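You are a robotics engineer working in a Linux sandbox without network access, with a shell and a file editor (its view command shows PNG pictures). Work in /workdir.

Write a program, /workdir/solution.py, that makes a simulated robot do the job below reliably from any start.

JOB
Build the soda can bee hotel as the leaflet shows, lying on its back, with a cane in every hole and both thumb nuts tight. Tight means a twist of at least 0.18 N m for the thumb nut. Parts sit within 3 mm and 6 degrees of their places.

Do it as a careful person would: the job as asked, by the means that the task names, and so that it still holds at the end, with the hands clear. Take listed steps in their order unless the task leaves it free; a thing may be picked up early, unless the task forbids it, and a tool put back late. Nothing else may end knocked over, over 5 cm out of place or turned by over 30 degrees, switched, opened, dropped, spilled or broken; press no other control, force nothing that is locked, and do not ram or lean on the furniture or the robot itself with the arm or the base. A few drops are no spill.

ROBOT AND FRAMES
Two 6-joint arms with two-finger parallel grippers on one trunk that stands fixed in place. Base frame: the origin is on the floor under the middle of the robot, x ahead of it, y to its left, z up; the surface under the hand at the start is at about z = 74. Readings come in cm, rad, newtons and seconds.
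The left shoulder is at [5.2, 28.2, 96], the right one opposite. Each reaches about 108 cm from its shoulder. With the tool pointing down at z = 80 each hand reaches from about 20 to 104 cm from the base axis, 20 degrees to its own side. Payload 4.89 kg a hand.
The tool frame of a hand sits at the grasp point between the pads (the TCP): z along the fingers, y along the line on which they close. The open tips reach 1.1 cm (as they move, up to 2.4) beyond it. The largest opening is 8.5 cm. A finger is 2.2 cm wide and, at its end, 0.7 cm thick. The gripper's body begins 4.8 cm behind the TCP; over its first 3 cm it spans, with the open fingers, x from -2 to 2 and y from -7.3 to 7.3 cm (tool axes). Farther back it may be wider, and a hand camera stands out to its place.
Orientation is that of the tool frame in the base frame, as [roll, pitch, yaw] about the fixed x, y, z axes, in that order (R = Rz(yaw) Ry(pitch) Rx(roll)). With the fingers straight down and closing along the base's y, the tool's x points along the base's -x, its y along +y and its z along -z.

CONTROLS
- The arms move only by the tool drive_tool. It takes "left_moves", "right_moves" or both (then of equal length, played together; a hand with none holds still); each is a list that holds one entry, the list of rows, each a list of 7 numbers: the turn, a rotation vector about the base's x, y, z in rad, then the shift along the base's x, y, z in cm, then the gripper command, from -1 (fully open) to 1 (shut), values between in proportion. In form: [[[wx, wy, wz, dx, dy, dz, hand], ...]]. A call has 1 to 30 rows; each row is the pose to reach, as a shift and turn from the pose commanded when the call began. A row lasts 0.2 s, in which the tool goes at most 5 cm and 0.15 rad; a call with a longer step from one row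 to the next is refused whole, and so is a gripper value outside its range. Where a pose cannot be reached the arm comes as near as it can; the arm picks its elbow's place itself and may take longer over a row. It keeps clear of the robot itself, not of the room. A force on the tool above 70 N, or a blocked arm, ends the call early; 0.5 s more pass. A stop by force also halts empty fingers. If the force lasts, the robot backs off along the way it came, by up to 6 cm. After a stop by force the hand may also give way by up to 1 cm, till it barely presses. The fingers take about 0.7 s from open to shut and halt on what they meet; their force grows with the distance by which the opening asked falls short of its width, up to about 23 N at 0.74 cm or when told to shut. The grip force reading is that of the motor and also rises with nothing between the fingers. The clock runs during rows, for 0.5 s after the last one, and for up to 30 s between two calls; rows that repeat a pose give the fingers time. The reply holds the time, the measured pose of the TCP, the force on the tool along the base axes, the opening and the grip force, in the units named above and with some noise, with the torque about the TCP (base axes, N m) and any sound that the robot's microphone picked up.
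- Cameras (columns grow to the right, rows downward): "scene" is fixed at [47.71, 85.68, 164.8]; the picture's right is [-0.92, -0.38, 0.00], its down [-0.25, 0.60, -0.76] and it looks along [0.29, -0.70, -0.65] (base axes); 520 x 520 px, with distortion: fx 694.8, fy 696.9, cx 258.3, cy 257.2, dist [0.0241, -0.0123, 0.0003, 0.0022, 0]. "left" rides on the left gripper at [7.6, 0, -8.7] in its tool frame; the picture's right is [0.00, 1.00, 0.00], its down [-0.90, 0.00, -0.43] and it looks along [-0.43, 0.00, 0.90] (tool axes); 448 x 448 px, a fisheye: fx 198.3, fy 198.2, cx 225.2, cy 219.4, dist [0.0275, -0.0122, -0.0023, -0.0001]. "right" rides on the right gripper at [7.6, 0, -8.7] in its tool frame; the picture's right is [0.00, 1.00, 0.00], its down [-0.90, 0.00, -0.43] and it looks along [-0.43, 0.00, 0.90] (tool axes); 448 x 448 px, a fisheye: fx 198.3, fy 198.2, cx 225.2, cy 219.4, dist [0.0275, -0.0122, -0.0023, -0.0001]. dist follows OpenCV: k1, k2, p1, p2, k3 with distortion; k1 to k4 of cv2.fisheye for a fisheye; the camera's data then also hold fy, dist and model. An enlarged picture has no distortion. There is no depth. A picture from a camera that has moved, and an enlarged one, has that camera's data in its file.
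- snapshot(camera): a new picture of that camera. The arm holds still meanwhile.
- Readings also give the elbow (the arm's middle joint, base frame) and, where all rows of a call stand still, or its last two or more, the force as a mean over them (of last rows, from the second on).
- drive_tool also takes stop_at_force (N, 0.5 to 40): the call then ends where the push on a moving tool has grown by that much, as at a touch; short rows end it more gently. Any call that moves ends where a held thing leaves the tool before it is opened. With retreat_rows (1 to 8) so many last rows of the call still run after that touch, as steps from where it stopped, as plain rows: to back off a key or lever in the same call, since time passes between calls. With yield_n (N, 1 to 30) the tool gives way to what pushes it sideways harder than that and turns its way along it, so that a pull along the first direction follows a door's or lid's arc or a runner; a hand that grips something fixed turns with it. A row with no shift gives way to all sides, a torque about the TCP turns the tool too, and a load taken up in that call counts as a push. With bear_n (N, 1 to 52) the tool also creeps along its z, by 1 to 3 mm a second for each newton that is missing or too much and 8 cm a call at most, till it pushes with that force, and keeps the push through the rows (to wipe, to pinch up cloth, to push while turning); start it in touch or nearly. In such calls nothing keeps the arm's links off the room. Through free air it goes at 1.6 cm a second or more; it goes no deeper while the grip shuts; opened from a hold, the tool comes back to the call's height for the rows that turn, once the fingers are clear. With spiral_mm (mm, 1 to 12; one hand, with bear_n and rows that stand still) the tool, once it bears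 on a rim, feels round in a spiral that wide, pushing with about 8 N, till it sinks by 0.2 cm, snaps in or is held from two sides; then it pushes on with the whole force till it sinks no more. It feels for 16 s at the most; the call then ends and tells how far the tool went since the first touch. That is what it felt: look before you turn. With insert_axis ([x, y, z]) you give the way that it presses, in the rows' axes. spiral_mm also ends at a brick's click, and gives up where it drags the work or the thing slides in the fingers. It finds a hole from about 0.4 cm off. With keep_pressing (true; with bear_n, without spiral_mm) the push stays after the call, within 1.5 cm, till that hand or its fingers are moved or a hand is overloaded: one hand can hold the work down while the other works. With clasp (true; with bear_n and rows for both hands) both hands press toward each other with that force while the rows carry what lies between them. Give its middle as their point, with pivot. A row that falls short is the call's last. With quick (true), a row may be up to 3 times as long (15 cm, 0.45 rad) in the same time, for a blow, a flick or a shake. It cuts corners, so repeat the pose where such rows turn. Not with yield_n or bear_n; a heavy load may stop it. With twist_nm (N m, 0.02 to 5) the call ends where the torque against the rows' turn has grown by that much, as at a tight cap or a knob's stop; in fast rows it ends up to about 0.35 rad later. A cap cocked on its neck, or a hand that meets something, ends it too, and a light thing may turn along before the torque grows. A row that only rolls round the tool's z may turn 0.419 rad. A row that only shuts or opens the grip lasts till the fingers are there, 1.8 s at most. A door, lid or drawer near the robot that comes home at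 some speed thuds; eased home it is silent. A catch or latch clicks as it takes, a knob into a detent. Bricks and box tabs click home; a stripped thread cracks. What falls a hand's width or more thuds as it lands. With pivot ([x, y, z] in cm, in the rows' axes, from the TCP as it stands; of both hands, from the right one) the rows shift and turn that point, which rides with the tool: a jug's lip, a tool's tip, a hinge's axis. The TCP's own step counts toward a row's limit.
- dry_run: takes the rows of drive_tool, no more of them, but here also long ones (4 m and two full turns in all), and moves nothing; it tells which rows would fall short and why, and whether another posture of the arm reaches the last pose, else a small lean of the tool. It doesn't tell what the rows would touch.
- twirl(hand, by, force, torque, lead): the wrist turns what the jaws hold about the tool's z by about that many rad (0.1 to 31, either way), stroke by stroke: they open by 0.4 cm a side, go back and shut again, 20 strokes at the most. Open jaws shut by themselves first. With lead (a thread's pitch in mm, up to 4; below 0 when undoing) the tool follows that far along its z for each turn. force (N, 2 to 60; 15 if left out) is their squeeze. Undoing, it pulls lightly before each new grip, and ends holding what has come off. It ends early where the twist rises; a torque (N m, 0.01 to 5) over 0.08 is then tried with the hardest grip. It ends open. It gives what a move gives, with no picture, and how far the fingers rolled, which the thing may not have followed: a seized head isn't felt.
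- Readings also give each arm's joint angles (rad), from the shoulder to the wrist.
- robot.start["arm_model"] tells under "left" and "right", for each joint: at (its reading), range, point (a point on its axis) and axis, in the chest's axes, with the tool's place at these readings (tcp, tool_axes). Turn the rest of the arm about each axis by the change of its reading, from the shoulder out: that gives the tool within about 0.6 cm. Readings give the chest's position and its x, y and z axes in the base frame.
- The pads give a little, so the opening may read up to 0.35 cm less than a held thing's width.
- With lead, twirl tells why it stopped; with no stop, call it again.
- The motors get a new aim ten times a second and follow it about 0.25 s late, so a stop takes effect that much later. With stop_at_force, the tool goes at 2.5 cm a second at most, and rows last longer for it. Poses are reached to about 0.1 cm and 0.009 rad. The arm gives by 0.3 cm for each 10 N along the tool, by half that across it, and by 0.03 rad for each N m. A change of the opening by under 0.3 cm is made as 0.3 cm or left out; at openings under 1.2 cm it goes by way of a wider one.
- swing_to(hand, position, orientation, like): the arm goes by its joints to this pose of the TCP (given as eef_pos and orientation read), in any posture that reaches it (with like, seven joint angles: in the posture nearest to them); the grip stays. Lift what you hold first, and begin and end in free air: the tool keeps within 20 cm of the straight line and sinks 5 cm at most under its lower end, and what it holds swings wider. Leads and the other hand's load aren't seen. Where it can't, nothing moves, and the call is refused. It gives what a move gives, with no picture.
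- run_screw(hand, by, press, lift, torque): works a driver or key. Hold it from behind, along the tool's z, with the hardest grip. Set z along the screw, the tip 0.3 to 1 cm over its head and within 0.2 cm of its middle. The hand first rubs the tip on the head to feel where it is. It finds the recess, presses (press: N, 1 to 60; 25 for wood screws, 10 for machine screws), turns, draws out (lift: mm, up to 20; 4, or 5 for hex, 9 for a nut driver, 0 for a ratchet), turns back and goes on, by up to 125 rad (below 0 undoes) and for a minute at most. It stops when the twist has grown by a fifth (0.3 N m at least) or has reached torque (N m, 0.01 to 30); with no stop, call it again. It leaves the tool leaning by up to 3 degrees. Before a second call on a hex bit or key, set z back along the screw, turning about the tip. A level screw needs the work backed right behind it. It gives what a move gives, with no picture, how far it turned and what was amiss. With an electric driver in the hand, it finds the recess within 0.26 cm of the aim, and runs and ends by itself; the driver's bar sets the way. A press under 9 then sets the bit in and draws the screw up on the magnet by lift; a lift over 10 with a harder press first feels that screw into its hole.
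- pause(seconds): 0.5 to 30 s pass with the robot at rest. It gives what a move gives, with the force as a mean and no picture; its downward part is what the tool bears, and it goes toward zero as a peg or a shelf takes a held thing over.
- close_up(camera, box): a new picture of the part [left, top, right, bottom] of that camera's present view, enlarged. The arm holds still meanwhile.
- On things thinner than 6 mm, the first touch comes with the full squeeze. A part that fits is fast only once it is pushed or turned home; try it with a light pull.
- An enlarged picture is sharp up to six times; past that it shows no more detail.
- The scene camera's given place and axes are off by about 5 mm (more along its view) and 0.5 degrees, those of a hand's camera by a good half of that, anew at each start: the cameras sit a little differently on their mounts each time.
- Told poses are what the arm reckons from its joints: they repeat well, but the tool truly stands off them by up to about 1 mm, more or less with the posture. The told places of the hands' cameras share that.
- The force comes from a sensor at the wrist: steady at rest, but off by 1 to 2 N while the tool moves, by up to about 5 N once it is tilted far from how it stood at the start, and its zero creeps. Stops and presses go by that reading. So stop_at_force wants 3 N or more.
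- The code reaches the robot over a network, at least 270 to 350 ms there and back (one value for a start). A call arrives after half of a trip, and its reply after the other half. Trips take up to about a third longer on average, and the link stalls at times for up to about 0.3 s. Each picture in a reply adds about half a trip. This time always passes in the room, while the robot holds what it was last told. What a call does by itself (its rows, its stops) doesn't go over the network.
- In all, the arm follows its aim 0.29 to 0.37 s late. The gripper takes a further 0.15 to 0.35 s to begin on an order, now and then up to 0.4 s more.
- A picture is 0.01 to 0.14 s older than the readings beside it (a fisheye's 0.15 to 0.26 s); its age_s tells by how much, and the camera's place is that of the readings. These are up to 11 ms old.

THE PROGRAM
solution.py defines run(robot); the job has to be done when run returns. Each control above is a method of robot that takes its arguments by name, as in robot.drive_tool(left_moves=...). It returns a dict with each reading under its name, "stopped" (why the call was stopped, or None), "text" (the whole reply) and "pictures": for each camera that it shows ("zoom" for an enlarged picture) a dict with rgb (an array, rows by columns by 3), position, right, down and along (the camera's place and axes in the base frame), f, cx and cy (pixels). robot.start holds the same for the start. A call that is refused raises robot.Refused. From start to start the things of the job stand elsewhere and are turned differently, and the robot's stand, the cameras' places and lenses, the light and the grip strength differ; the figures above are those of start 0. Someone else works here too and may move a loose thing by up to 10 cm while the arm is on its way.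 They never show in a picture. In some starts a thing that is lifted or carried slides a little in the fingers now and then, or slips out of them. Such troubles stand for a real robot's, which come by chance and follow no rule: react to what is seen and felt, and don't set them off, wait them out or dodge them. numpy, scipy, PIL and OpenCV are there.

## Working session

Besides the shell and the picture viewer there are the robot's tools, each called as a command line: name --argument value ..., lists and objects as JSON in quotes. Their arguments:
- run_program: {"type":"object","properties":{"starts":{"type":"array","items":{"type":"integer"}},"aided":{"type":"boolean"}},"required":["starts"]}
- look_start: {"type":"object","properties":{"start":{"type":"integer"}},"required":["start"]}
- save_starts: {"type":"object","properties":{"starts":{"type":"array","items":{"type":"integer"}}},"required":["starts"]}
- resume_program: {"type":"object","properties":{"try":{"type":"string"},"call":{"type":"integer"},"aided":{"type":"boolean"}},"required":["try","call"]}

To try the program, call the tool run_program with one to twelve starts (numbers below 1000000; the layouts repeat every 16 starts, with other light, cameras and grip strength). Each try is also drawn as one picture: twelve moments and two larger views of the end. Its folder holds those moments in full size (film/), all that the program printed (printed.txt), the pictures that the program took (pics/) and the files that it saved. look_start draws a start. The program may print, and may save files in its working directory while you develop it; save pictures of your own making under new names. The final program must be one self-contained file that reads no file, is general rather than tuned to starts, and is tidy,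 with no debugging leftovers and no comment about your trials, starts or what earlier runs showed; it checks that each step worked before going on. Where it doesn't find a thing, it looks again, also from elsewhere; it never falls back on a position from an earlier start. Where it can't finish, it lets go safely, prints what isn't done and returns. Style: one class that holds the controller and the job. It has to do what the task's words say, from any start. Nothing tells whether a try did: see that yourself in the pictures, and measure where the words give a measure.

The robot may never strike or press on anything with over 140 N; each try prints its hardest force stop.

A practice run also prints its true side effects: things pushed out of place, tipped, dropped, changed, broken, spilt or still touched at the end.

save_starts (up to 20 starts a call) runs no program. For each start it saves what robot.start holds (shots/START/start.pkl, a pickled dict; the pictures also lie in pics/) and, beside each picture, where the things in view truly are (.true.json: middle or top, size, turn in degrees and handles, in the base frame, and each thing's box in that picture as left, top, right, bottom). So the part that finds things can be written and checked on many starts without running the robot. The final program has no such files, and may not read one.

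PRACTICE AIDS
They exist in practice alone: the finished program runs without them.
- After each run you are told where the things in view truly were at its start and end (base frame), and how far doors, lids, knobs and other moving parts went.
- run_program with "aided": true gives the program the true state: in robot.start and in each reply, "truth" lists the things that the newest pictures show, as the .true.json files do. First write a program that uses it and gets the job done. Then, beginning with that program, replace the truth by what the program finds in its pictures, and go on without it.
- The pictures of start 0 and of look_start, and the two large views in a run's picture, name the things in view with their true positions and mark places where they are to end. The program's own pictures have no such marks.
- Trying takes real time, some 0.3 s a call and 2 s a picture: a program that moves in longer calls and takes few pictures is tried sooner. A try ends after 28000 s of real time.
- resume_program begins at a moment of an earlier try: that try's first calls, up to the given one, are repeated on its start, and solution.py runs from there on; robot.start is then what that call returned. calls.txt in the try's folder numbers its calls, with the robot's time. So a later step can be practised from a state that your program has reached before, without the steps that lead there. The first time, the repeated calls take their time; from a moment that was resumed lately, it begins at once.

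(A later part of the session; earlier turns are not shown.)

run_program --starts '[3]' --aided true

```text
start 3: the program ran to its end; ended at 6 s after 11 calls; force stops 0; side effects: none; picture: runs/002_start3/film.png
truly, at the start (base frame, cm): back board middle [83.1, 1.7, 80.2], turned -79.0 degrees; lined can sleeve middle [68.3, 26.2, 78.2], turned 101.0 degrees; drilled face plate middle [77.5, -18.2, 74.6], turned -86.0 degrees; roof board middle [87.4, -22.3, 79.9], turned -105.0 degrees; roof board middle [92.3, -23.5, 79.9], turned -105.0 degrees; bamboo cane middle [78.9, 27.4, 79.7], turned -109.0 degrees; bamboo cane middle [77.7, 24.1, 79.7], turned -109.0 degrees; bamboo cane middle [76.6, 20.7, 79.7], turned -109.0 degrees; bamboo cane middle [75.5, 17.4, 79.7], turned -109.0 degrees; bamboo cane middle [82.1, 24.4, 79.7], turned -109.0 degrees; bamboo cane middle [80.9, 21.1, 79.7], turned -109.0 degrees; bamboo cane middle [79.8, 17.8, 79.7], turned -109.0 degrees; thumb nut middle [70.4, -13.5, 74.7], turned -23.0 degrees; thumb nut middle [79.9, -30.9, 74.7], turned -28.0 degrees; address label middle [74.5, -41.5, 81.5], turned -90.0 degrees; label feeder middle [77.1, -41.5, 77.7], turned -90.0 degrees
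truly, at the end (base frame, cm): back board middle [83.1, 1.7, 80.2], turned -79.0 degrees; lined can sleeve middle [68.3, 26.2, 78.2], turned 101.0 degrees; drilled face plate middle [77.5, -18.2, 74.6], turned -86.0 degrees; roof board middle [87.4, -22.3, 79.9], turned -105.0 degrees; roof board middle [92.3, -23.5, 79.9], turned -105.0 degrees; bamboo cane middle [78.9, 27.4, 79.7], turned -109.0 degrees; bamboo cane middle [77.7, 24.1, 79.7], turned -109.0 degrees; bamboo cane middle [76.6, 20.7, 79.7], turned -109.0 degrees; bamboo cane middle [75.5, 17.4, 79.7], turned -109.0 degrees; bamboo cane middle [82.1, 24.4, 79.7], turned -109.0 degrees; bamboo cane middle [80.9, 21.1, 79.7], turned -109.0 degrees; bamboo cane middle [79.8, 17.8, 79.7], turned -109.0 degrees; thumb nut middle [70.4, -13.5, 74.7], turned -23.0 degrees; thumb nut middle [79.9, -30.9, 74.7], turned -28.0 degrees; address label middle [74.5, -41.5, 81.5], turned -90.0 degrees; label feeder middle [77.1, -41.5, 77.7], turned -90.0 degrees
_s': 0.055, 'rgb': (520, 520, 3)}
{'position': array([ 54.76,  16.49, 173.57]), 'right': array([-0.5436, -0.8393,  0.    ]), 'down': array([-0.8074,  0.523 , -0.2731]), 'along': array([ 0.2292, -0.1485, -0.962 ]), 'f': 2813.8, 'cx': 1031.0, 'cy': 1021.9, 'age_s': 0.039, 'rgb': (520, 520, 3)}
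{'position': array([ 54.76,  16.49, 173.57]), 'right': array([-0.5436, -0.8393,  0.    ]), 'down': array([-0.8074,  0.523 , -0.2731]), 'along': array([ 0.2292, -0.1485, -0.962 ]), 'f': 2813.8, 'cx': 719.3, 'cy': 1176.8, 'age_s': 0.044, 'rgb': (520, 520, 3)}
{'position': array([ 54.76,  16.49, 173.57]), 'right': array([-0.5436, -0.8393,  0.    ]), 'down': array([-0.8074,  0.523 , -0.2731]), 'along': array([ 0.2292, -0.1485, -0.962 ]), 'f': 2813.8, 'cx': 407.6, 'cy': 1331.4, 'age_s': 0.048, 'rgb': (520, 520, 3)}
{'position': array([ 54.76,  16.49, 173.57]), 'right': array([-0.5436, -0.8393,  0.    ]), 'down': array([-0.8074,  0.523 , -0.2731]), 'along': array([ 0.2292, -0.1485, -0.962 ]), 'f': 2818.4, 'cx': 1240.4, 'cy': 556.9, 'age_s': 0.053, 'rgb': (520, 520, 3)}
{'position': array([ 54.76,  16.49, 173.57]), 'right': array([-0.5436, -0.8393,  0.    ]), 'down': array([-0.8074,  0.523 , -0.2731]), 'along': array([ 0.2292, -0.1485, -0.962 ]), 'f': 2813.8, 'cx': 927.6, 'cy': 660.2, 'age_s': 0.024, 'rgb': (520, 520, 3)}
{'position': array([ 54.76,  16.49, 173.57]), 'right': array([-0.5436, -0.8393,  0.    ]), 'down': array([-0.8074,  0.523 , -0.2731]), 'along': array([ 0.2292, -0.1485, -0.962 ]), 'f': 2811.5, 'cx': 667.2, 'cy': 815.0, 'age_s': 0.026, 'rgb': (520, 520, 3)}
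{'position': array([ 54.76,  16.49, 173.57]), 'right': array([-0.5436, -0.8393,  0.    ]), 'down': array([-0.8074,  0.523 , -0.2731]), 'along': array([ 0.2292, -0.1485, -0.962 ]), 'f': 2811.5, 'cx': 407.2, 'cy': 918.3, 'age_s': 0.053, 'rgb': (520, 520, 3)}
{'position': array([ 54.76,  16.49, 173.57]), 'right': array([-0.5436, -0.8393,  0.    ]), 'down': array([-0.8074,  0.523 , -0.2731]), 'along': array([ 0.2292, -0.1485, -0.962 ]), 'f': 2009.1, 'cx': 291.0, 'cy': 323.7, 'age_s': 0.048, 'rgb': (520, 520, 3)}
{'position': array([ 54.76,  16.49, 173.57]), 'right': array([-0.5436, -0.8393,  0.    ]), 'down': array([-0.8074,  0.523 , -0.2731]), 'along': array([ 0.2292, -0.1485, -0.962 ]), 'f': 3527.3, 'cx': -271.7, 'cy': 566.5, 'age_s': 0.023, 'rgb': (520, 520, 3)}
6.52 times; it has an f, cx and cy of its own
dict_keys(['stopped', 'text', '6.52 times; it has an f, cx and cy of its own', 'truth', 'pictures'])
```

```bash
cd /workdir; ls runs runs/002_start3 runs/002_start3/pics; cat runs/002_start3/calls.txt; python3 - <<'E'
from PIL import Image
import glob
fs=sorted(glob.glob('runs/002_start3/pics/*zoom*.png'))
im=Image.new('RGB',(520*4,520*2))
for i,f in enumerate(fs[1:9]):
    im.paste(Image.open(f),(520*(i%4),520*(i//4)))
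im.save('/tmp/m1.png')
im=Image.new('RGB',(520*3,520))
for i,f in enumerate([fs[0]]+fs[9:]):
    im.paste(Image.open(f),(520*(i%4),520*(i//4)))
im.save('/tmp/m2.png')
E
```

```text
runs:
002_start3

runs/002_start3:
calls.txt
film
film.png
pics
printed.txt
solution.py

runs/002_start3/pics:
000_left.json
000_left.png
000_right.json
000_right.png
000_scene.json
000_scene.png
001_zoom.json
001_zoom.png
002_zoom.json
002_zoom.png
003_zoom.json
003_zoom.png
004_zoom.json
004_zoom.png
005_zoom.json
005_zoom.png
006_zoom.json
006_zoom.png
007_zoom.json
007_zoom.png
008_zoom.json
008_zoom.png
009_zoom.json
009_zoom.png
010_zoom.json
010_zoom.png
012_zoom.json
012_zoom.png
1 0.2 s close_up
2 0.8 s close_up
3 1.3 s close_up
4 1.9 s close_up
5 2.5 s close_up
6 3.0 s close_up
7 3.6 s close_up
8 4.2 s close_up
9 4.8 s close_up
10 5.4 s close_up
11 6.0 s close_up
```

View /tmp/m1.png

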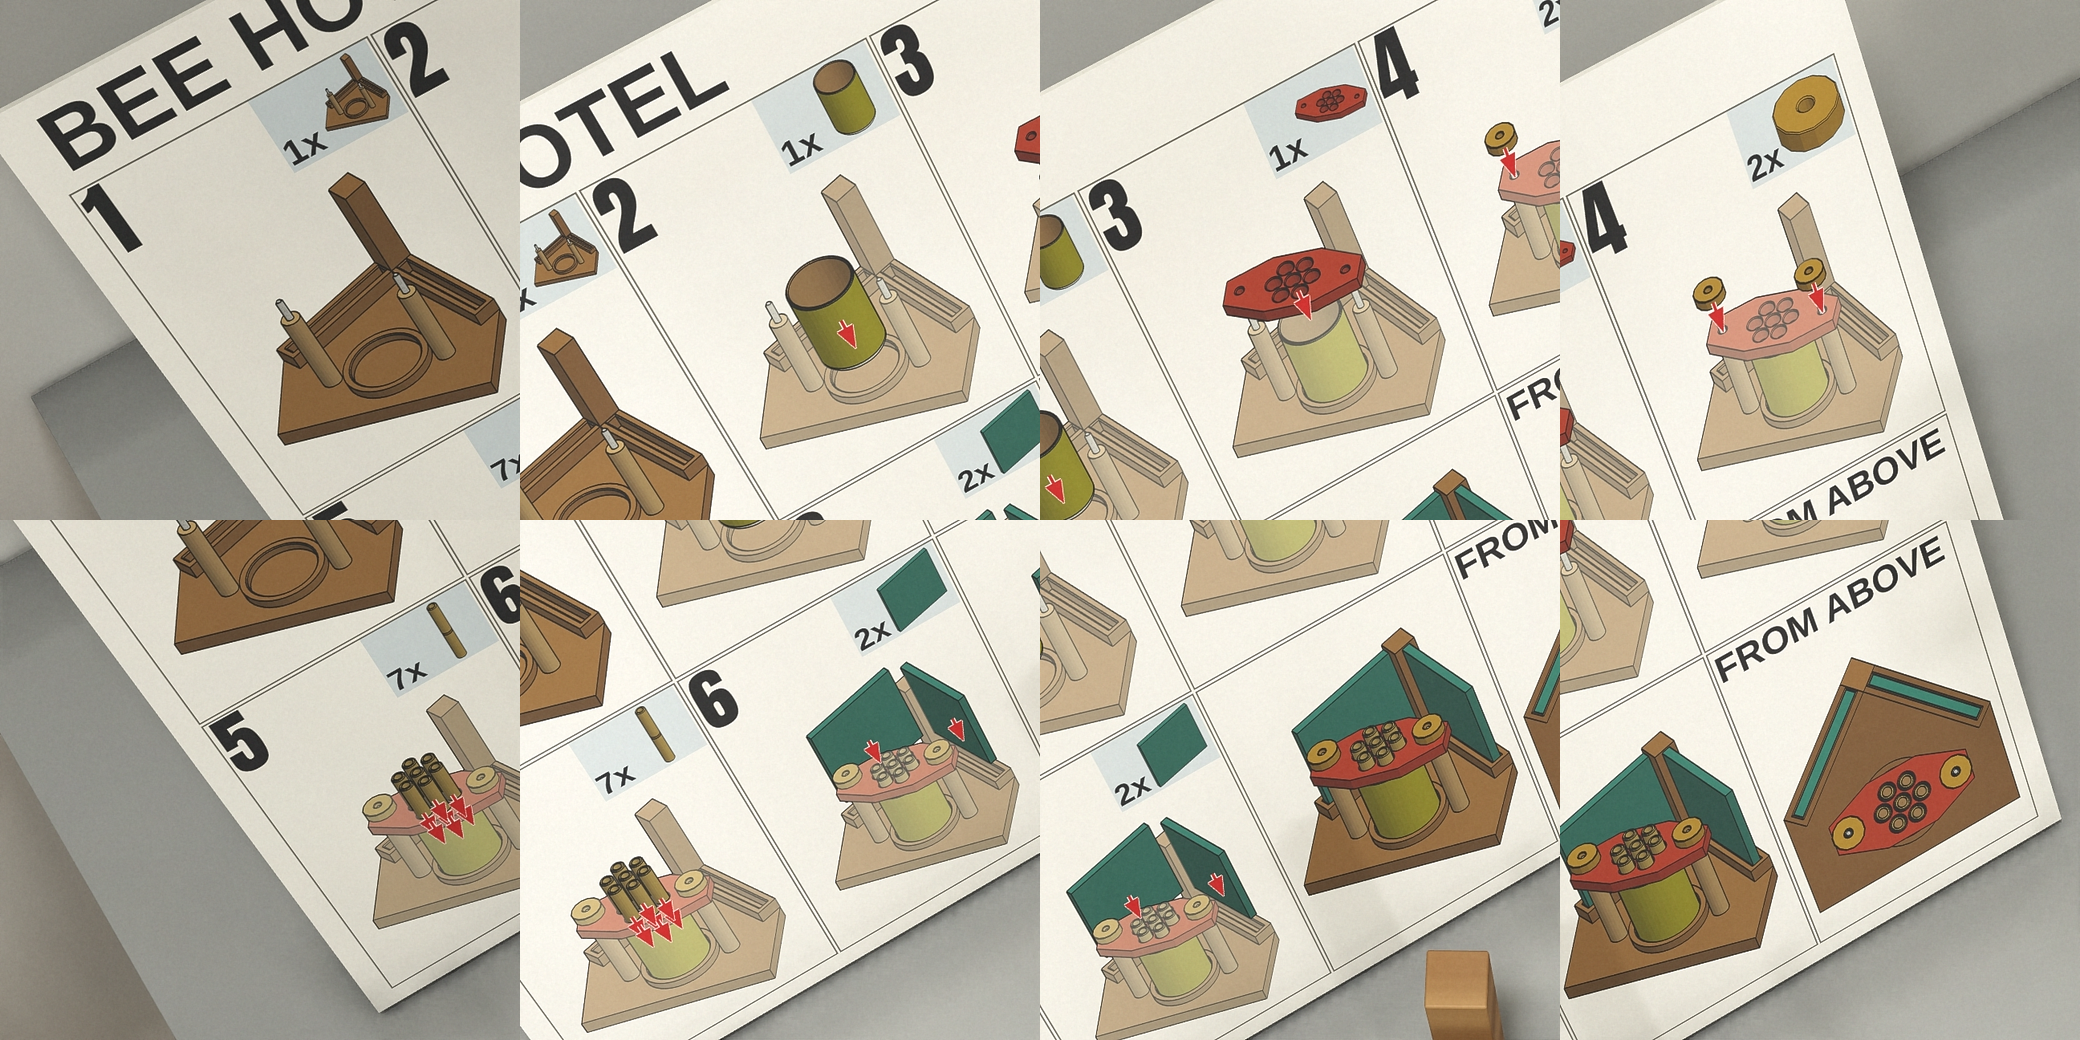

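View /tmp/m2.png

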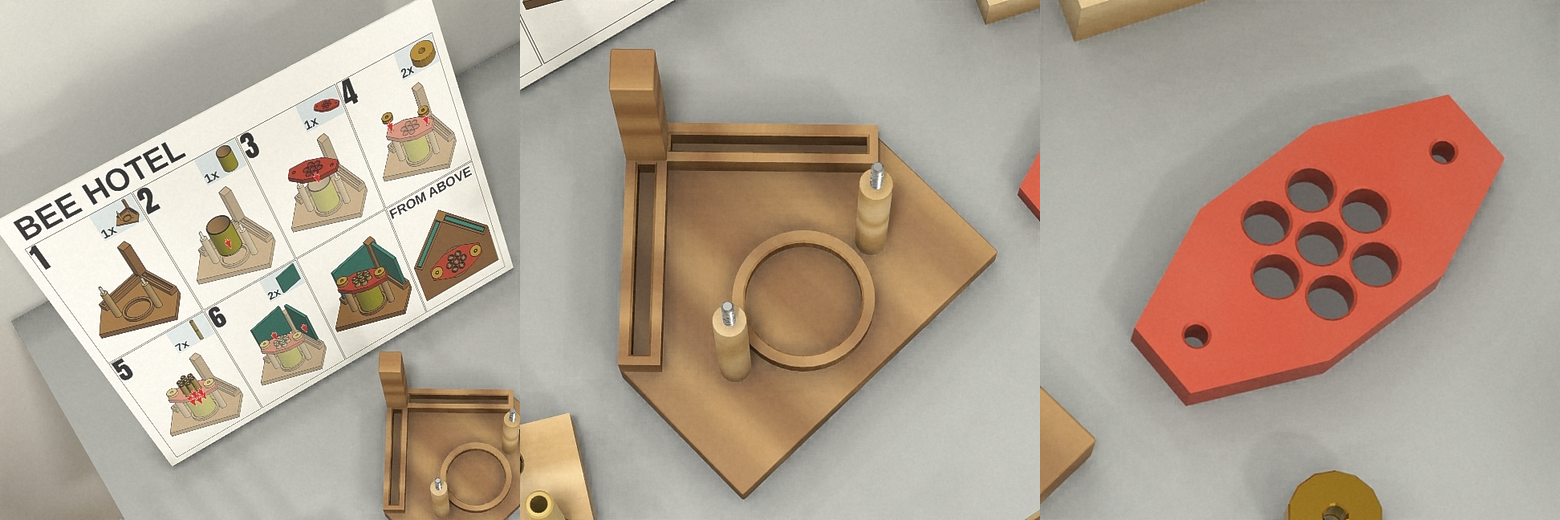

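View /workdir/runs/002_start3/film.png

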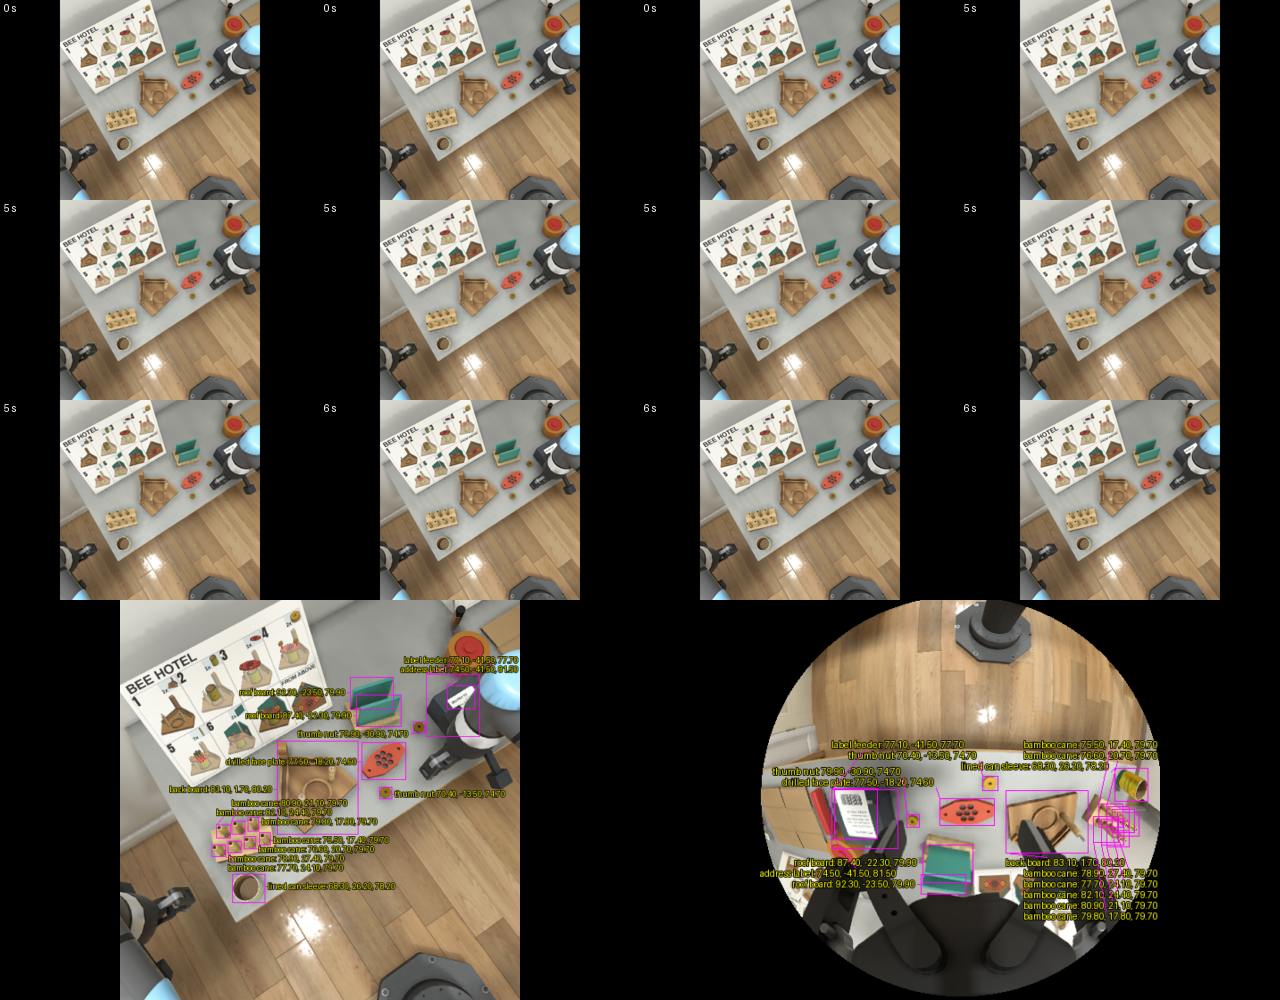

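```bash
cd /workdir; cat > solution.py <<'E'
import numpy as np, time
from scipy.spatial.transform import Rotation as Rot
def show(r):
    print({k:v for k,v in r.items() if k not in('pictures','truth','text')}, list(r.get('pictures',{})))
def run(robot):
    t=time.time()
    rows=[[0,0,0,12*k/6,10*k/6,-3*k/6,-1] for k in range(1,7)]
    r=robot.drive_tool(right_moves=[rows]); print(r['text']); show(r); print('real',time.time()-t)
    t=time.time(); r=robot.pause(seconds=0.5); print(r['text']); print('real',time.time()-t)
    r=robot.dry_run(right_moves=[[[0,0,0,10,10,0,-1],[0,0,0,20,20,0,-1]]]); print(r['text']); show(r)
    t=time.time(); r=robot.snapshot(camera='right'); print(r['text']); show(r); print('real',time.time()-t)
    for box in ([150,150,300,300],[187,187,262,262],[0,200,150,350],[300,100,440,240],[200,200,300,250]):
        t=time.time(); r=robot.close_up(camera='right',box=box); print(r['text']); print({a:(b.shape if a=='rgb' else b) for a,b in r['pictures']['zoom'].items()}); print('real',time.time()-t)
    t=time.time(); r=robot.swing_to(hand='right',position=[75,-18,95],orientation=[3.14159,0,3.14159]); print(r['text']); show(r); print('real',time.time()-t)
    t=time.time(); r=robot.drive_tool(right_moves=[[[0,0,0,0,0,0,1]]]); print(r['text']); print('real',time.time()-t)
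    print(r['truth'])
    print([m for m in dir(robot) if not m.startswith('_')])
E
```

```text
(no output)
```

run_program --starts '[3]' --aided true

```text
start 3: the program ran to its end; ended at 11 s after 11 calls; force stops 0; side effects: none; picture: runs/003_start3/film.png
truly, at the start (base frame, cm): back board middle [83.1, 1.7, 80.2], turned -79.0 degrees; lined can sleeve middle [68.3, 26.2, 78.2], turned 101.0 degrees; drilled face plate middle [77.5, -18.2, 74.6], turned -86.0 degrees; roof board middle [87.4, -22.3, 79.9], turned -105.0 degrees; roof board middle [92.3, -23.5, 79.9], turned -105.0 degrees; bamboo cane middle [78.9, 27.4, 79.7], turned -109.0 degrees; bamboo cane middle [77.7, 24.1, 79.7], turned -109.0 degrees; bamboo cane middle [76.6, 20.7, 79.7], turned -109.0 degrees; bamboo cane middle [75.5, 17.4, 79.7], turned -109.0 degrees; bamboo cane middle [82.1, 24.4, 79.7], turned -109.0 degrees; bamboo cane middle [80.9, 21.1, 79.7], turned -109.0 degrees; bamboo cane middle [79.8, 17.8, 79.7], turned -109.0 degrees; thumb nut middle [70.4, -13.5, 74.7], turned -23.0 degrees; thumb nut middle [79.9, -30.9, 74.7], turned -28.0 degrees; address label middle [74.5, -41.5, 81.5], turned -90.0 degrees; label feeder middle [77.1, -41.5, 77.7], turned -90.0 degrees
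truly, at the end (base frame, cm): back board middle [83.1, 1.7, 80.2], turned -79.0 degrees; lined can sleeve middle [68.3, 26.2, 78.2], turned 101.0 degrees; drilled face plate middle [77.5, -18.2, 74.6], turned -86.0 degrees; roof board middle [87.4, -22.3, 79.9], turned -105.0 degrees; roof board middle [92.3, -23.5, 79.9], turned -105.0 degrees; bamboo cane middle [78.9, 27.4, 79.7], turned -109.0 degrees; bamboo cane middle [77.7, 24.1, 79.7], turned -109.0 degrees; bamboo cane middle [76.6, 20.7, 79.7], turned -109.0 degrees; bamboo cane middle [75.5, 17.4, 79.7], turned -109.0 degrees; bamboo cane middle [82.1, 24.4, 79.7], turned -109.0 degrees; bamboo cane middle [80.9, 21.1, 79.7], turned -109.0 degrees; bamboo cane middle [79.8, 17.8, 79.7], turned -109.0 degrees; thumb nut middle [70.4, -13.5, 74.7], turned -23.0 degrees; thumb nut middle [79.9, -30.9, 74.7], turned -28.0 degrees; board holder middle [89.8, -22.9, 75.2], turned -105.0 degrees; address label middle [74.5, -41.5, 81.5], turned -90.0 degrees
_finger_force: 30.3
right_joint angles: [0.15, 0.611, 0.0, 1.26, 1.871, 1.571, 0.15]
right_elbow: [30.01, -37.69, 130.78]
right joints allow a turn about the tool's z of: [2.793, -3.142]
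chest position: [0.0, -0.0, 96.0]
chest axes: [[1.0, 0.0, 0.0], [0.0, 1.0, 0.0], [0.0, 0.0, 1.0]]
real 1.4607696533203125
[{'name': 'back board', 'centre': [83.1, 1.7, 80.2], 'size': [18.2, 18.0, 12.3], 'yaw': -79.0, 'tilt': 0, 'foot_top_z': [74.0, 86.3]}, {'name': 'lined can sleeve', 'centre': [68.3, 26.2, 78.2], 'size': [5.8, 5.8, 8.5], 'yaw': 101.0, 'tilt': 0, 'foot_top_z': [74.0, 82.5]}, {'name': 'drilled face plate', 'centre': [77.5, -18.2, 74.6], 'size': [12.2, 6.0, 1.2], 'yaw': -86.0, 'tilt': 0, 'foot_top_z': [74.0, 75.2]}, {'name': 'roof board', 'centre': [87.4, -22.3, 79.9], 'size': [10.0, 0.8, 10.8], 'yaw': -105.0, 'tilt': 0, 'foot_top_z': [74.5, 85.3]}, {'name': 'roof board', 'centre': [92.3, -23.5, 79.9], 'size': [10.0, 0.8, 10.8], 'yaw': -105.0, 'tilt': 0, 'foot_top_z': [74.5, 85.3]}, {'name': 'bamboo cane', 'centre': [78.9, 27.4, 79.7], 'size': [1.3, 1.3, 10.4], 'yaw': -109.0, 'tilt': 0, 'foot_top_z': [74.5, 84.9]}, {'name': 'bamboo cane', 'centre': [77.7, 24.1, 79.7], 'size': [1.3, 1.3, 10.4], 'yaw': -109.0, 'tilt': 0, 'foot_top_z': [74.5, 84.9]}, {'name': 'bamboo cane', 'centre': [76.6, 20.7, 79.7], 'size': [1.3, 1.3, 10.4], 'yaw': -109.0, 'tilt': 0, 'foot_top_z': [74.5, 84.9]}, {'name': 'bamboo cane', 'centre': [75.5, 17.4, 79.7], 'size': [1.3, 1.3, 10.4], 'yaw': -109.0, 'tilt': 0, 'foot_top_z': [74.5, 84.9]}, {'name': 'bamboo cane', 'centre': [82.1, 24.4, 79.7], 'size': [1.3, 1.3, 10.4], 'yaw': -109.0, 'tilt': 0, 'foot_top_z': [74.5, 84.9]}, {'name': 'bamboo cane', 'centre': [80.9, 21.1, 79.7], 'size': [1.3, 1.3, 10.4], 'yaw': -109.0, 'tilt': 0, 'foot_top_z': [74.5, 84.9]}, {'name': 'bamboo cane', 'centre': [79.8, 17.8, 79.7], 'size': [1.3, 1.3, 10.4], 'yaw': -109.0, 'tilt': 0, 'foot_top_z': [74.5, 84.9]}, {'name': 'thumb nut', 'centre': [70.4, -13.5, 74.7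], 'size': [2.8, 2.8, 1.4], 'yaw': -23.0, 'tilt': 0, 'foot_top_z': [74.0, 75.4]}, {'name': 'thumb nut', 'centre': [79.9, -30.9, 74.7], 'size': [2.8, 2.8, 1.4], 'yaw': -28.0, 'tilt': 0, 'foot_top_z': [74.0, 75.4]}, {'name': 'board holder', 'centre': [89.8, -22.9, 75.2], 'size': [12.0, 8.4, 2.4], 'yaw': -105.0, 'tilt': 0, 'foot_top_z': [74.0, 76.4]}, {'name': 'address label', 'centre': [74.5, -41.5, 81.5], 'size': [7.6, 11.4, 0.0], 'yaw': -90.0, 'tilt': 0, 'foot_top_z': [81.4, 81.6]}]
['Refused', 'start']
```

```bash
cd /workdir; d=$(ls -d runs/* | tail -1); cut -c1-900 $d/printed.txt | grep -v -E "^(left_|chest)" ; ls $d/pics | grep png; cat $d/calls.txt
```

```text
time: 2.2
right_eef_pos: [76.91, -9.4, 96.95]
right_orientation: [-3.141, 0.0, -3.141]
right_wrist_force: [-0.3, 0.2, 0.5]
right_moment: [-0.01, -0.03, -0.01]
right_finger_gap: 8.53
right_finger_force: 0.1
right_joint angles: [0.258, 0.728, 0.0, 1.012, 1.738, 1.571, 0.258]
right_elbow: [33.12, -34.1, 127.7]
right joints allow a turn about the tool's z of: [2.793, -3.316]
{'stopped': None, 'time': 2.2, 'left_eef_pos': [68.36, 38.45, 103.29], 'left_orientation': [3.141, 0.0, 3.141], 'left_wrist_force': [0.2, -0.5, -0.1], 'left_moment': [0.08, 0.0, 0.0], 'left_finger_gap': 8.53, 'left_finger_force': 0.1, 'left_joint angles': [-0.159, 0.307, 0.0, 1.496, 1.803, 1.571, -0.159], 'left_elbow': [18.79, 43.3, 136.5], 'right_eef_pos': [76.91, -9.4, 96.95], 'right_orientation': [-3.141, 0.0, -3.141], 'right_wrist_force': [-0.3, 0.2, 0.5], 'right_moment': [-0.01, -0.03, -0.01], 'right_finger_gap': 8.53, 'right_finger_force': 0.1, 'right_joint angles': [0.258, 0.728, 0.0, 1.012, 1.738, 1.571, 0.258], 'right_elbow': [33.12, -34.1, 127.7], "right joints allow a turn about the tool's z of": [2.793, -3.316], 'chest position':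 [0.0, -0.0, 96.0], 'chest axes': [[1.0, 0.0001, 0.0], [-0.0001, 1.0, 0.0], [0.0, 0.0, 1.0]]} []
real 1.4256038665771484
time: 3.6
right_eef_pos: [76.9, -9.43, 96.91]
right_orientation: [-3.141, 0.0, -3.141]
right_wrist_force: [-0.1, 0.2, 0.3]
right_mean force: [-0.3, 0.2, 0.2]
right_moment: [-0.02, 0.0, 0.0]
right_finger_gap: 8.53
right_finger_force: 0.1
right_joint angles: [0.258, 0.726, 0.0, 1.016, 1.742, 1.571, 0.258]
right_elbow: [33.08, -34.1, 127.79]
real 0.7963607311248779
right hand would fall short: row 1, 2 (row 1: joint 3 at its end (1 is at the shoulder); short by 2.6 cm and 0.0 rad; no clear posture reaches the last pose from here)
{'stopped': None, 'right hand would fall short': 'row 1, 2 (row 1: joint 3 at its end (1 is at the shoulder); short by 2.6 cm and 0.0 rad; no clear posture reaches the last pose from here)'} []
taken
{'stopped': None, 'taken': ''} ['right']
real 0.7635142803192139
2.70 times; it has an f, cx and cy of its own
{'position': array([ 69.3 ,  -9.42, 105.55]), 'right': array([0.    , 1.    , 0.0013]), 'down': array([ 9.030e-01, -5.000e-04,  4.298e-01]), 'along': array([ 0.4298,  0.0011, -0.903 ]), 'f': 535.2, 'cx': 224.5, 'cy': 205.5, 'age_s': 0.209, 'rgb': (448, 448, 3)}
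real 0.8374664783477783
5.82 times; it has an f, cx and cy of its own
{'position': array([ 69.3 ,  -9.42, 105.55]), 'right': array([0.    , 1.    , 0.0013]), 'down': array([ 9.030e-01, -5.000e-04,  4.297e-01]), 'along': array([ 0.4297,  0.0011, -0.903 ]), 'f': 1154.0, 'cx': 228.0, 'cy': 192.9, 'age_s': 0.21, 'rgb': (448, 448, 3)}
real 0.9561460018157959
0.53 times; it has an f, cx and cy of its own
{'position': array([ 69.3 ,  -9.42, 105.55]), 'right': array([0.    , 1.    , 0.0013]), 'down': array([ 9.030e-01, -5.000e-04,  4.297e-01]), 'along': array([ 0.4297,  0.0011, -0.903 ]), 'f': 104.4, 'cx': 223.8, 'cy': 223.8, 'age_s': 0.212, 'rgb': (448, 448, 3)}
real 0.9007673263549805
0.97 times; it has an f, cx and cy of its own
{'position': array([ 69.3 ,  -9.42, 105.55]), 'right': array([0.    , 1.    , 0.0013]), 'down': array([ 9.030e-01, -5.000e-04,  4.297e-01]), 'along': array([ 0.4297,  0.0011, -0.903 ]), 'f': 193.0, 'cx': 34.0, 'cy': 413.7, 'age_s': 0.193, 'rgb': (448, 448, 3)}
real 0.7681694030761719
4.29 times; it has an f, cx and cy of its own
{'position': array([ 69.3 ,  -9.42, 105.55]), 'right': array([0.    , 1.    , 0.0013]), 'down': array([ 9.030e-01, -5.000e-04,  4.297e-01]), 'along': array([ 0.4297,  0.0011, -0.903 ]), 'f': 851.0, 'cx': 109.2, 'cy': 198.3, 'age_s': 0.194, 'rgb': (448, 448, 3)}
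real 0.7502706050872803
time: 9.1
right_eef_pos: [75.03, -18.03, 95.01]
right_orientation: [3.14, 0.002, -3.141]
right_wrist_force: [0.2, 0.0, 0.3]
right_moment: [0.05, 0.05, 0.01]
right_finger_gap: 8.53
right_finger_force: 0.0
right_joint angles: [0.148, 0.611, 0.0, 1.262, 1.874, 1.569, 0.15]
right_elbow: [30.01, -37.69, 130.78]
{'stopped': None, 'time': 9.1, 'left_eef_pos': [68.36, 38.41, 103.29], 'left_orientation': [3.141, 0.0, 3.14], 'left_wrist_force': [0.5, 0.4, 0.5], 'left_moment': [-0.06, 0.11, 0.02], 'left_finger_gap': 8.53, 'left_finger_force': 0.1, 'left_joint angles': [-0.159, 0.307, 0.0, 1.496, 1.803, 1.571, -0.161], 'left_elbow': [18.79, 43.3, 136.5], 'right_eef_pos': [75.03, -18.03, 95.01], 'right_orientation': [3.14, 0.002, -3.141], 'right_wrist_force': [0.2, 0.0, 0.3], 'right_moment': [0.05, 0.05, 0.01], 'right_finger_gap': 8.53, 'right_finger_force': 0.0, 'right_joint angles': [0.148, 0.611, 0.0, 1.262, 1.874, 1.569, 0.15], 'right_elbow': [30.01, -37.69, 130.78], 'chest position': [0.0, -0.0, 96.0], 'chest axes': [[1.0, -0.0001, 0.0], [0.0001, 1.0, 0.0], [0.0, 0.0, 1.0]]} []
real 1.047119379043579
time: 11.2
right_eef_pos: [75.04, -18.03, 95.02]
right_orientation: [-3.141, 0.0, -3.141]
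right_wrist_force: [-0.1, 0.2, 0.1]
right_mean force: [0.03, 0.4, 0.21]
right_moment: [0.02, 0.0, 0.0]
right_finger_gap: 0.0
right_finger_force: 30.3
right_joint angles: [0.15, 0.611, 0.0, 1.26, 1.871, 1.571, 0.15]
right_elbow: [30.01, -37.69, 130.78]
right joints allow a turn about the tool's z of: [2.793, -3.142]
real 1.4607696533203125
[{'name': 'back board', 'centre': [83.1, 1.7, 80.2], 'size': [18.2, 18.0, 12.3], 'yaw': -79.0, 'tilt': 0, 'foot_top_z': [74.0, 86.3]}, {'name': 'lined can sleeve', 'centre': [68.3, 26.2, 78.2], 'size': [5.8, 5.8, 8.5], 'yaw': 101.0, 'tilt': 0, 'foot_top_z': [74.0, 82.5]}, {'name': 'drilled face plate', 'centre': [77.5, -18.2, 74.6], 'size': [12.2, 6.0, 1.2], 'yaw': -86.0, 'tilt': 0, 'foot_top_z': [74.0, 75.2]}, {'name': 'roof board', 'centre': [87.4, -22.3, 79.9], 'size': [10.0, 0.8, 10.8], 'yaw': -105.0, 'tilt': 0, 'foot_top_z': [74.5, 85.3]}, {'name': 'roof board', 'centre': [92.3, -23.5, 79.9], 'size': [10.0, 0.8, 10.8], 'yaw': -105.0, 'tilt': 0, 'foot_top_z': [74.5, 85.3]}, {'name': 'bamboo cane', 'centre': [78.9, 27.4, 79.7], 'size': [1.3, 1.3, 10.4], 'yaw': -109.0, 'tilt': 0, 'foot_top_z': [74.5, 84.9]}, {'name': 'bamboo cane', 'centre': [77.7, 24.1, 79.7], 'size': [1.3, 1.3, 10.4]
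['Refused', 'start']
000_left.png
000_right.png
000_scene.png
004_right.png
005_zoom.png
007_zoom.png
008_zoom.png
009_zoom.png
010_zoom.png
1 2.2 s drive_tool
2 3.6 s pause
3 4.0 s dry_run
4 4.4 s snapshot
5 5.1 s close_up
6 5.7 s close_up
7 6.3 s close_up
8 6.8 s close_up
9 7.4 s close_up
10 9.1 s swing_to
11 11.2 s drive_tool
```

```bash
cd /workdir; cat > mont.py <<'E'
import sys
from PIL import Image, ImageDraw
def mont(fs,out='/tmp/m.png',cols=4,size=448,label=True):
    rows=(len(fs)+cols-1)//cols
    im=Image.new('RGB',(size*min(cols,len(fs)),size*rows))
    for i,f in enumerate(fs):
        a=Image.open(f).convert('RGB') if isinstance(f,str) else Image.fromarray(f)
        if a.size!=(size,size): a=a.resize((size,int(size*a.size[1]/a.size[0])),Image.LANCZOS)
        if label and isinstance(f,str): ImageDraw.Draw(a).text((3,3),f.split('/')[-1],fill=(255,0,255))
        im.paste(a,(size*(i%cols),size*(i//cols)))
    im.save(out)
if __name__=='__main__':
    a=sys.argv[1:]; cols=4; size=448
    while a[0].startswith('-'):
        if a[0]=='-c': cols=int(a[1])
        if a[0]=='-s': size=int(a[1])
        a=a[2:]
    mont(a,cols=cols,size=size)
E
d=runs/003_start3/pics; python3 mont.py -c 3 $d/004_right.png $d/0*_zoom.png
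```

```text
(no output)
```

View /tmp/m.png

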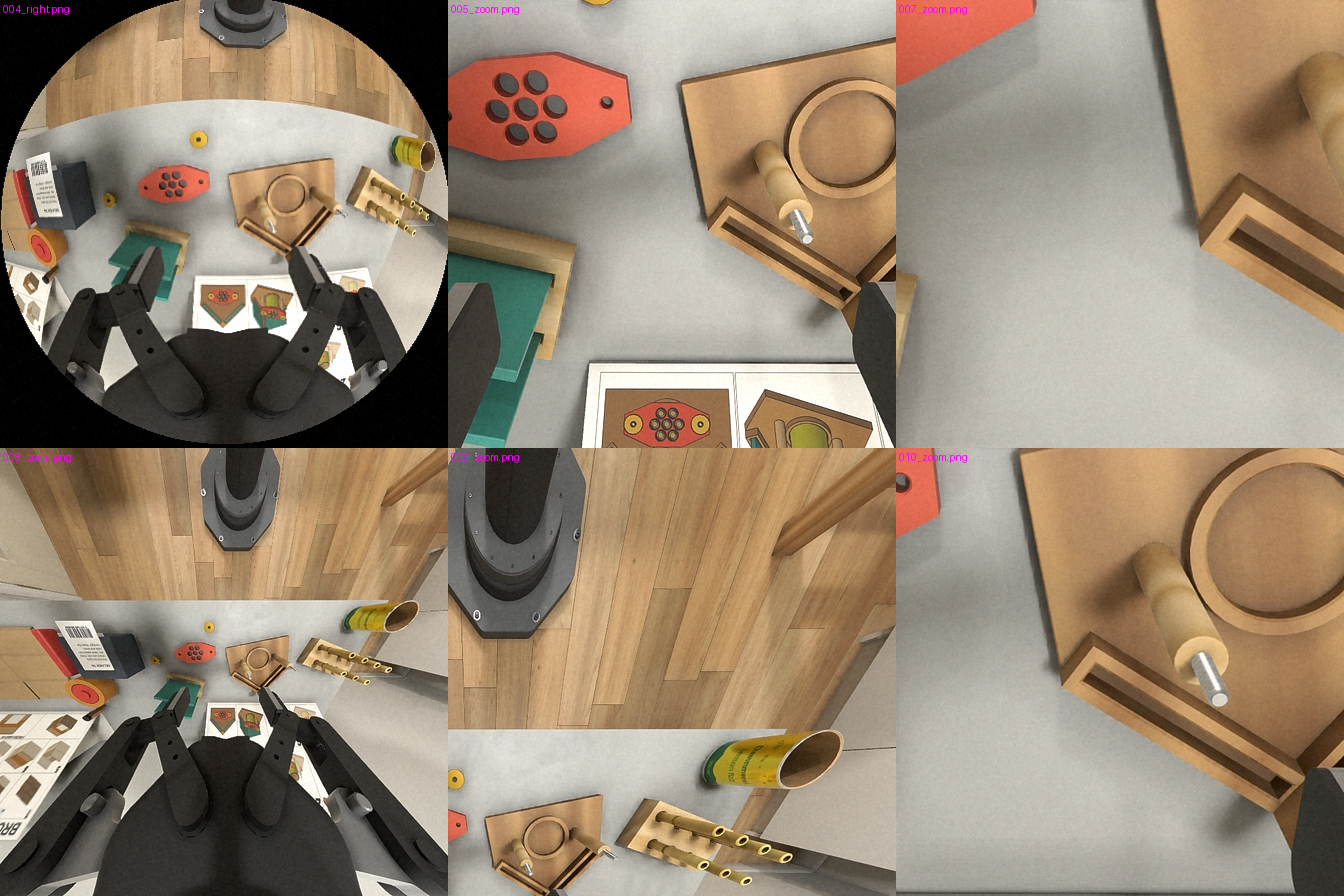

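```bash
cd /workdir; mkdir -p dev
cat > dev/base.py <<'E'
import numpy as np, cv2, pickle, time
from scipy.spatial.transform import Rotation
DOWN = np.diag([-1., 1., -1.])
def rot(v): return Rotation.from_rotvec(v).as_matrix()
def rotvec(R): return Rotation.from_matrix(R).as_rotvec()
def frame(p=(0,0,0), R=np.eye(3)):
    T=np.eye(4); T[:3,:3]=R; T[:3,3]=p; return T
def flat(x,y,z,yaw=0.): return frame((x,y,z),rot([0,0,yaw]))
def hand_pose(p,yaw,lean=0.,side=0.): return frame(p, rot([0,0,yaw])@rot([0,-lean,0])@rot([side,0,0])@DOWN)
def carry(T,P): return np.asarray(P,float)@T[:3,:3].T+T[:3,3]
inv=np.linalg.inv
LOG=open('log.txt','w')
def log(*a):
    print(*[np.round(x,3).tolist() if isinstance(x,(np.ndarray,float)) else x for x in a],file=LOG,flush=True)
class Dev:
    def __init__(s,robot):
        s.robot=robot; s.r=dict(robot.start); s.grip={'left':-1.,'right':-1.}
        s.shots=[]; s.mount={}; s.lens={}
        for h in s.grip:
            s.grip[h]=1-2*min(s.r[h+'_finger_gap'],8.5)/8.5
            p=robot.snapshot(camera=h)['pictures'][h]
            s.lens[h]=p
            s.mount[h]=inv(s.tool(h))@s.campose(p)
    def campose(s,p): return frame(p['position'],np.array([p['right'],p['down'],p['along']]).T)
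    def call(s,name,**k):
        r=getattr(s.robot,name)(**k); s.r.update(r); return r
    def tool(s,h): return frame(s.r[h+'_eef_pos'],Rotation.from_euler('xyz',s.r[h+'_orientation']).as_matrix())
    def thing(s,name): return [t for t in s.r['truth'] if t['name']==name]
    def move(s,h,T,grip=None,step=4.,hold=1,**k):
        A=s.tool(h); d=T[:3,3]-A[:3,3]; w=rotvec(T[:3,:3]@A[:3,:3].T)
        if grip is not None: s.grip[h]=grip
        n=int(np.ceil(max(np.linalg.norm(d)/step,np.linalg.norm(w)/0.14,1e-3)*1.2))
        if n>28:
            s.move(h,frame(A[:3,3]+d/2,rot(w/2)@A[:3,:3]),step=step,hold=0,**k); return s.move(h,T,step=step,hold=hold,**k)
        u=np.arange(1,n+1)/n; u=0.7*u+0.3*u*u*(3-2*u); u=list(u)+[1]*hold
        r=s.call('drive_tool',**{h+'_moves':[[[*map(float,w*a),*map(float,d*a),float(s.grip[h])] for a in u]]},**k)
        if r['stopped']: log('stopped',r['stopped'])
        return r
    def jaws(s,h,gap,n=1):
        s.grip[h]=float(np.clip(1-2*gap/8.5,-1,1))
        return s.call('drive_tool',**{h+'_moves':[[[0,0,0,0,0,0,s.grip[h]]]*n]})
    def zoom(s,h,P,rad,tag=''):
        C=s.tool(h)@s.mount[h]; L=s.lens[h]
        c=carry(inv(C),P); dist=np.linalg.norm(c)
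        a=rad/dist*np.linalg.norm(c)/c[2]
        pts=np.array([[c[0]/c[2]+i*a,c[1]/c[2]+j*a] for i in(-1,1) for j in(-1,1)])
        K=np.array([[L['f'],0,L['cx']],[0,L['fy'],L['cy']],[0,0,1]])
        uv=cv2.fisheye.distortPoints(pts[None],K,np.array(L['dist']))[0]
        box=[int(v) for v in np.clip([*np.floor(uv.min(0)),*np.ceil(uv.max(0))],0,447)]
        p=s.robot.close_up(camera=h,box=box)['pictures']['zoom']
        s.shots.append(dict(p,hand=h,tool=s.tool(h),tag=tag,gap=s.r[h+'_finger_gap'],box=box,q=s.r[h+'_joint angles']))
        return p
    def snap(s,h,tag=''):
        p=s.robot.snapshot(camera=h)['pictures'][h]
        s.shots.append(dict(p,hand=h,tool=s.tool(h) if h!='scene' else None,tag=tag)); return p
    def scene(s,P,rad,tag=''):
        L=s.robot.start['pictures'].get('scene') or s.snap('scene'); c=carry(inv(s.campose(L)),P)
        u,v=L['f']*c[0]/c[2]+L['cx'],L['f']*c[1]/c[2]+L['cy']; a=L['f']*rad/c[2]
        p=s.robot.close_up(camera='scene',box=[int(x) for x in np.clip([u-a,v-a,u+a,v+a],0,519)])['pictures']['zoom']
        s.shots.append(dict(p,hand='scene',tag=tag)); return p
    def view(s,h,P,yaw,dist,lean=0.,ang=0.15):
        T=hand_pose((0,0,0),yaw,lean); C=T@s.mount[h]
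        d=np.cos(ang)*C[:3,2]-np.sin(ang)*C[:3,1]
        T[:3,3]=np.asarray(P)-d*dist-C[:3,3]
        s.move(h,T,hold=2); r=s.call('pause',seconds=0.5)
        e=np.linalg.norm(s.tool(h)[:3,3]-T[:3,3])
        if e>0.3: log('short',e,T[:3,3])
    def save(s): pickle.dump(dict(shots=s.shots,truth=s.robot.start.get('truth')),open('shots.pkl','wb'))
E
cat > mk.sh <<'E'
#!/bin/bash
cat "$@" > /workdir/solution.py
E
chmod +x mk.sh
cat > dev/e1.py <<'E'
def run(robot):
    s=Dev(robot)
    bb=s.thing('back board')[0]; B=np.array([*bb['centre'][:2],77.])
    pl=np.array(s.thing('drilled face plate')[0]['centre'])
    s.move('left',hand_pose((55,48,108),0))
    h='right'
    for yaw,lean,d in [(0,0,26),(-1.5,0,26),(-2.6,0,26),(1.5,0,26),(2.6,0,26),(0.8,0.3,27),(0,-0.3,26),(-0.8,0.3,27)]:
        s.view(h,pl,yaw,d,lean); s.zoom(h,pl,7,'plate')
    for t in s.thing('thumb nut')[:1]:
        P=np.array(t['centre'])
        for yaw,lean,d in [(0,0,26),(1.5,0.3,27),(-1.5,0.3,27)]:
            s.view(h,P,yaw,d,lean); s.zoom(h,P,2.5,'nut')
    P=np.mean([t['centre'] for t in s.thing('roof board')],0)
    for yaw,lean,d in [(-1.2,0.2,28),(0,0.2,28),(1.2,0.2,28)]:
        s.view(h,P,yaw,d,lean,0); s.zoom(h,P,9,'roof')
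    for yaw,lean,d in [(0.5,0,29),(0.5,0.3,30),(1.5,0.2,29),(-0.5,0.2,29),(2.3,0,29),(-1.5,0,29),(0.5,-0.2,29)]:
        s.view(h,B,yaw,d,lean); s.zoom(h,B,11,'board')
        for dx,dy in [(-4,-4),(4,-4),(4,4),(-4,4)]: s.zoom(h,B+[dx,dy,2],6,'board')
    s.move(h,hand_pose((55,-45,108),0)); h='left'
    P=np.array(s.thing('lined can sleeve')[0]['centre'])
    for yaw,lean,d in [(0,0,24),(1.5,0.3,25),(-1.5,0.3,25)]:
        s.view(h,P,yaw,d,lean); s.zoom(h,P,5.5,'can')
    P=np.mean([t['centre'] for t in s.thing('bamboo cane')],0)
    for yaw,lean,d in [(0,0,24),(1.2,0.3,25),(-1.5,0.3,25),(-0.3,0.4,26)]:
        s.view(h,P,yaw,d,lean); s.zoom(h,P,8.5,'canes'); s.zoom(h,P+[0,0,3],4,'canes')
    for yaw,lean,d in [(-0.5,0,29),(-1.5,0.2,29),(0.5,0.2,29),(-2.3,0,29),(1.5,0,29)]:
        s.view(h,B,yaw,d,lean); s.zoom(h,B,11,'board')
    s.save()
E
./mk.sh dev/base.py dev/e1.py
```

```text
(no output)
```

run_program --starts '[10]' --aided true

```text
start 10: the program ran to its end; ended at 208 s after 135 calls; force stops 0; side effects: none; picture: runs/004_start10/film.png
truly, at the start (base frame, cm): back board middle [76.3, -3.5, 80.2], turned -177.0 degrees; lined can sleeve middle [65.6, 17.9, 78.2], turned -111.0 degrees; drilled face plate middle [69.7, -22.7, 74.6], turned -162.0 degrees; roof board middle [86.3, -25.7, 79.9], turned -80.0 degrees; roof board middle [91.2, -24.8, 79.9], turned -80.0 degrees; bamboo cane middle [73.2, 21.2, 79.7], turned -65.0 degrees; bamboo cane middle [74.7, 18.0, 79.7], turned -65.0 degrees; bamboo cane middle [76.2, 14.8, 79.7], turned -65.0 degrees; bamboo cane middle [77.6, 11.7, 79.7], turned -65.0 degrees; bamboo cane middle [77.6, 21.3, 79.7], turned -65.0 degrees; bamboo cane middle [79.1, 18.1,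 79.7], turned -65.0 degrees; bamboo cane middle [80.5, 14.9, 79.7], turned -65.0 degrees; thumb nut middle [62.8, -9.1, 74.7], turned 116.0 degrees; thumb nut middle [69.5, -33.8, 74.7], turned -11.0 degrees; cane holder middle [77.2, 17.3, 75.5], turned -65.0 degrees; address label middle [69.5, -46.5, 81.5], turned -90.0 degrees
truly, at the end (base frame, cm): back board middle [76.3, -3.5, 80.2], turned -177.0 degrees; lined can sleeve middle [65.6, 17.9, 78.2], turned -111.0 degrees; drilled face plate middle [69.7, -22.7, 74.6], turned -162.0 degrees; roof board middle [86.3, -25.7, 79.9], turned -80.0 degrees; roof board middle [91.2, -24.8, 79.9], turned -80.0 degrees; bamboo cane middle [73.2, 21.2, 79.7], turned -65.0 degrees; bamboo cane middle [74.7, 18.0, 79.7], turned -65.0 degrees; bamboo cane middle [76.2, 14.8, 79.7], turned -65.0 degrees; bamboo cane middle [77.6, 11.7, 79.7], turned -65.0 degrees; bamboo cane middle [77.6, 21.3, 79.7], turned -65.0 degrees; bamboo cane middle [79.1, 18.1, 79.7], turned -65.0 degrees; bamboo cane middle [80.5, 14.9, 79.7], turned -65.0 degrees; thumb nut middle [62.8, -9.1, 74.7], turned 116.0 degrees; thumb nut middle [69.5, -33.8, 74.7], turned -11.0 degrees; cane holder middle [77.2, 17.3, 75.5], turned -65.0 degrees; address label middle [69.5, -46.5, 81.5], turned -90.0 degrees
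```

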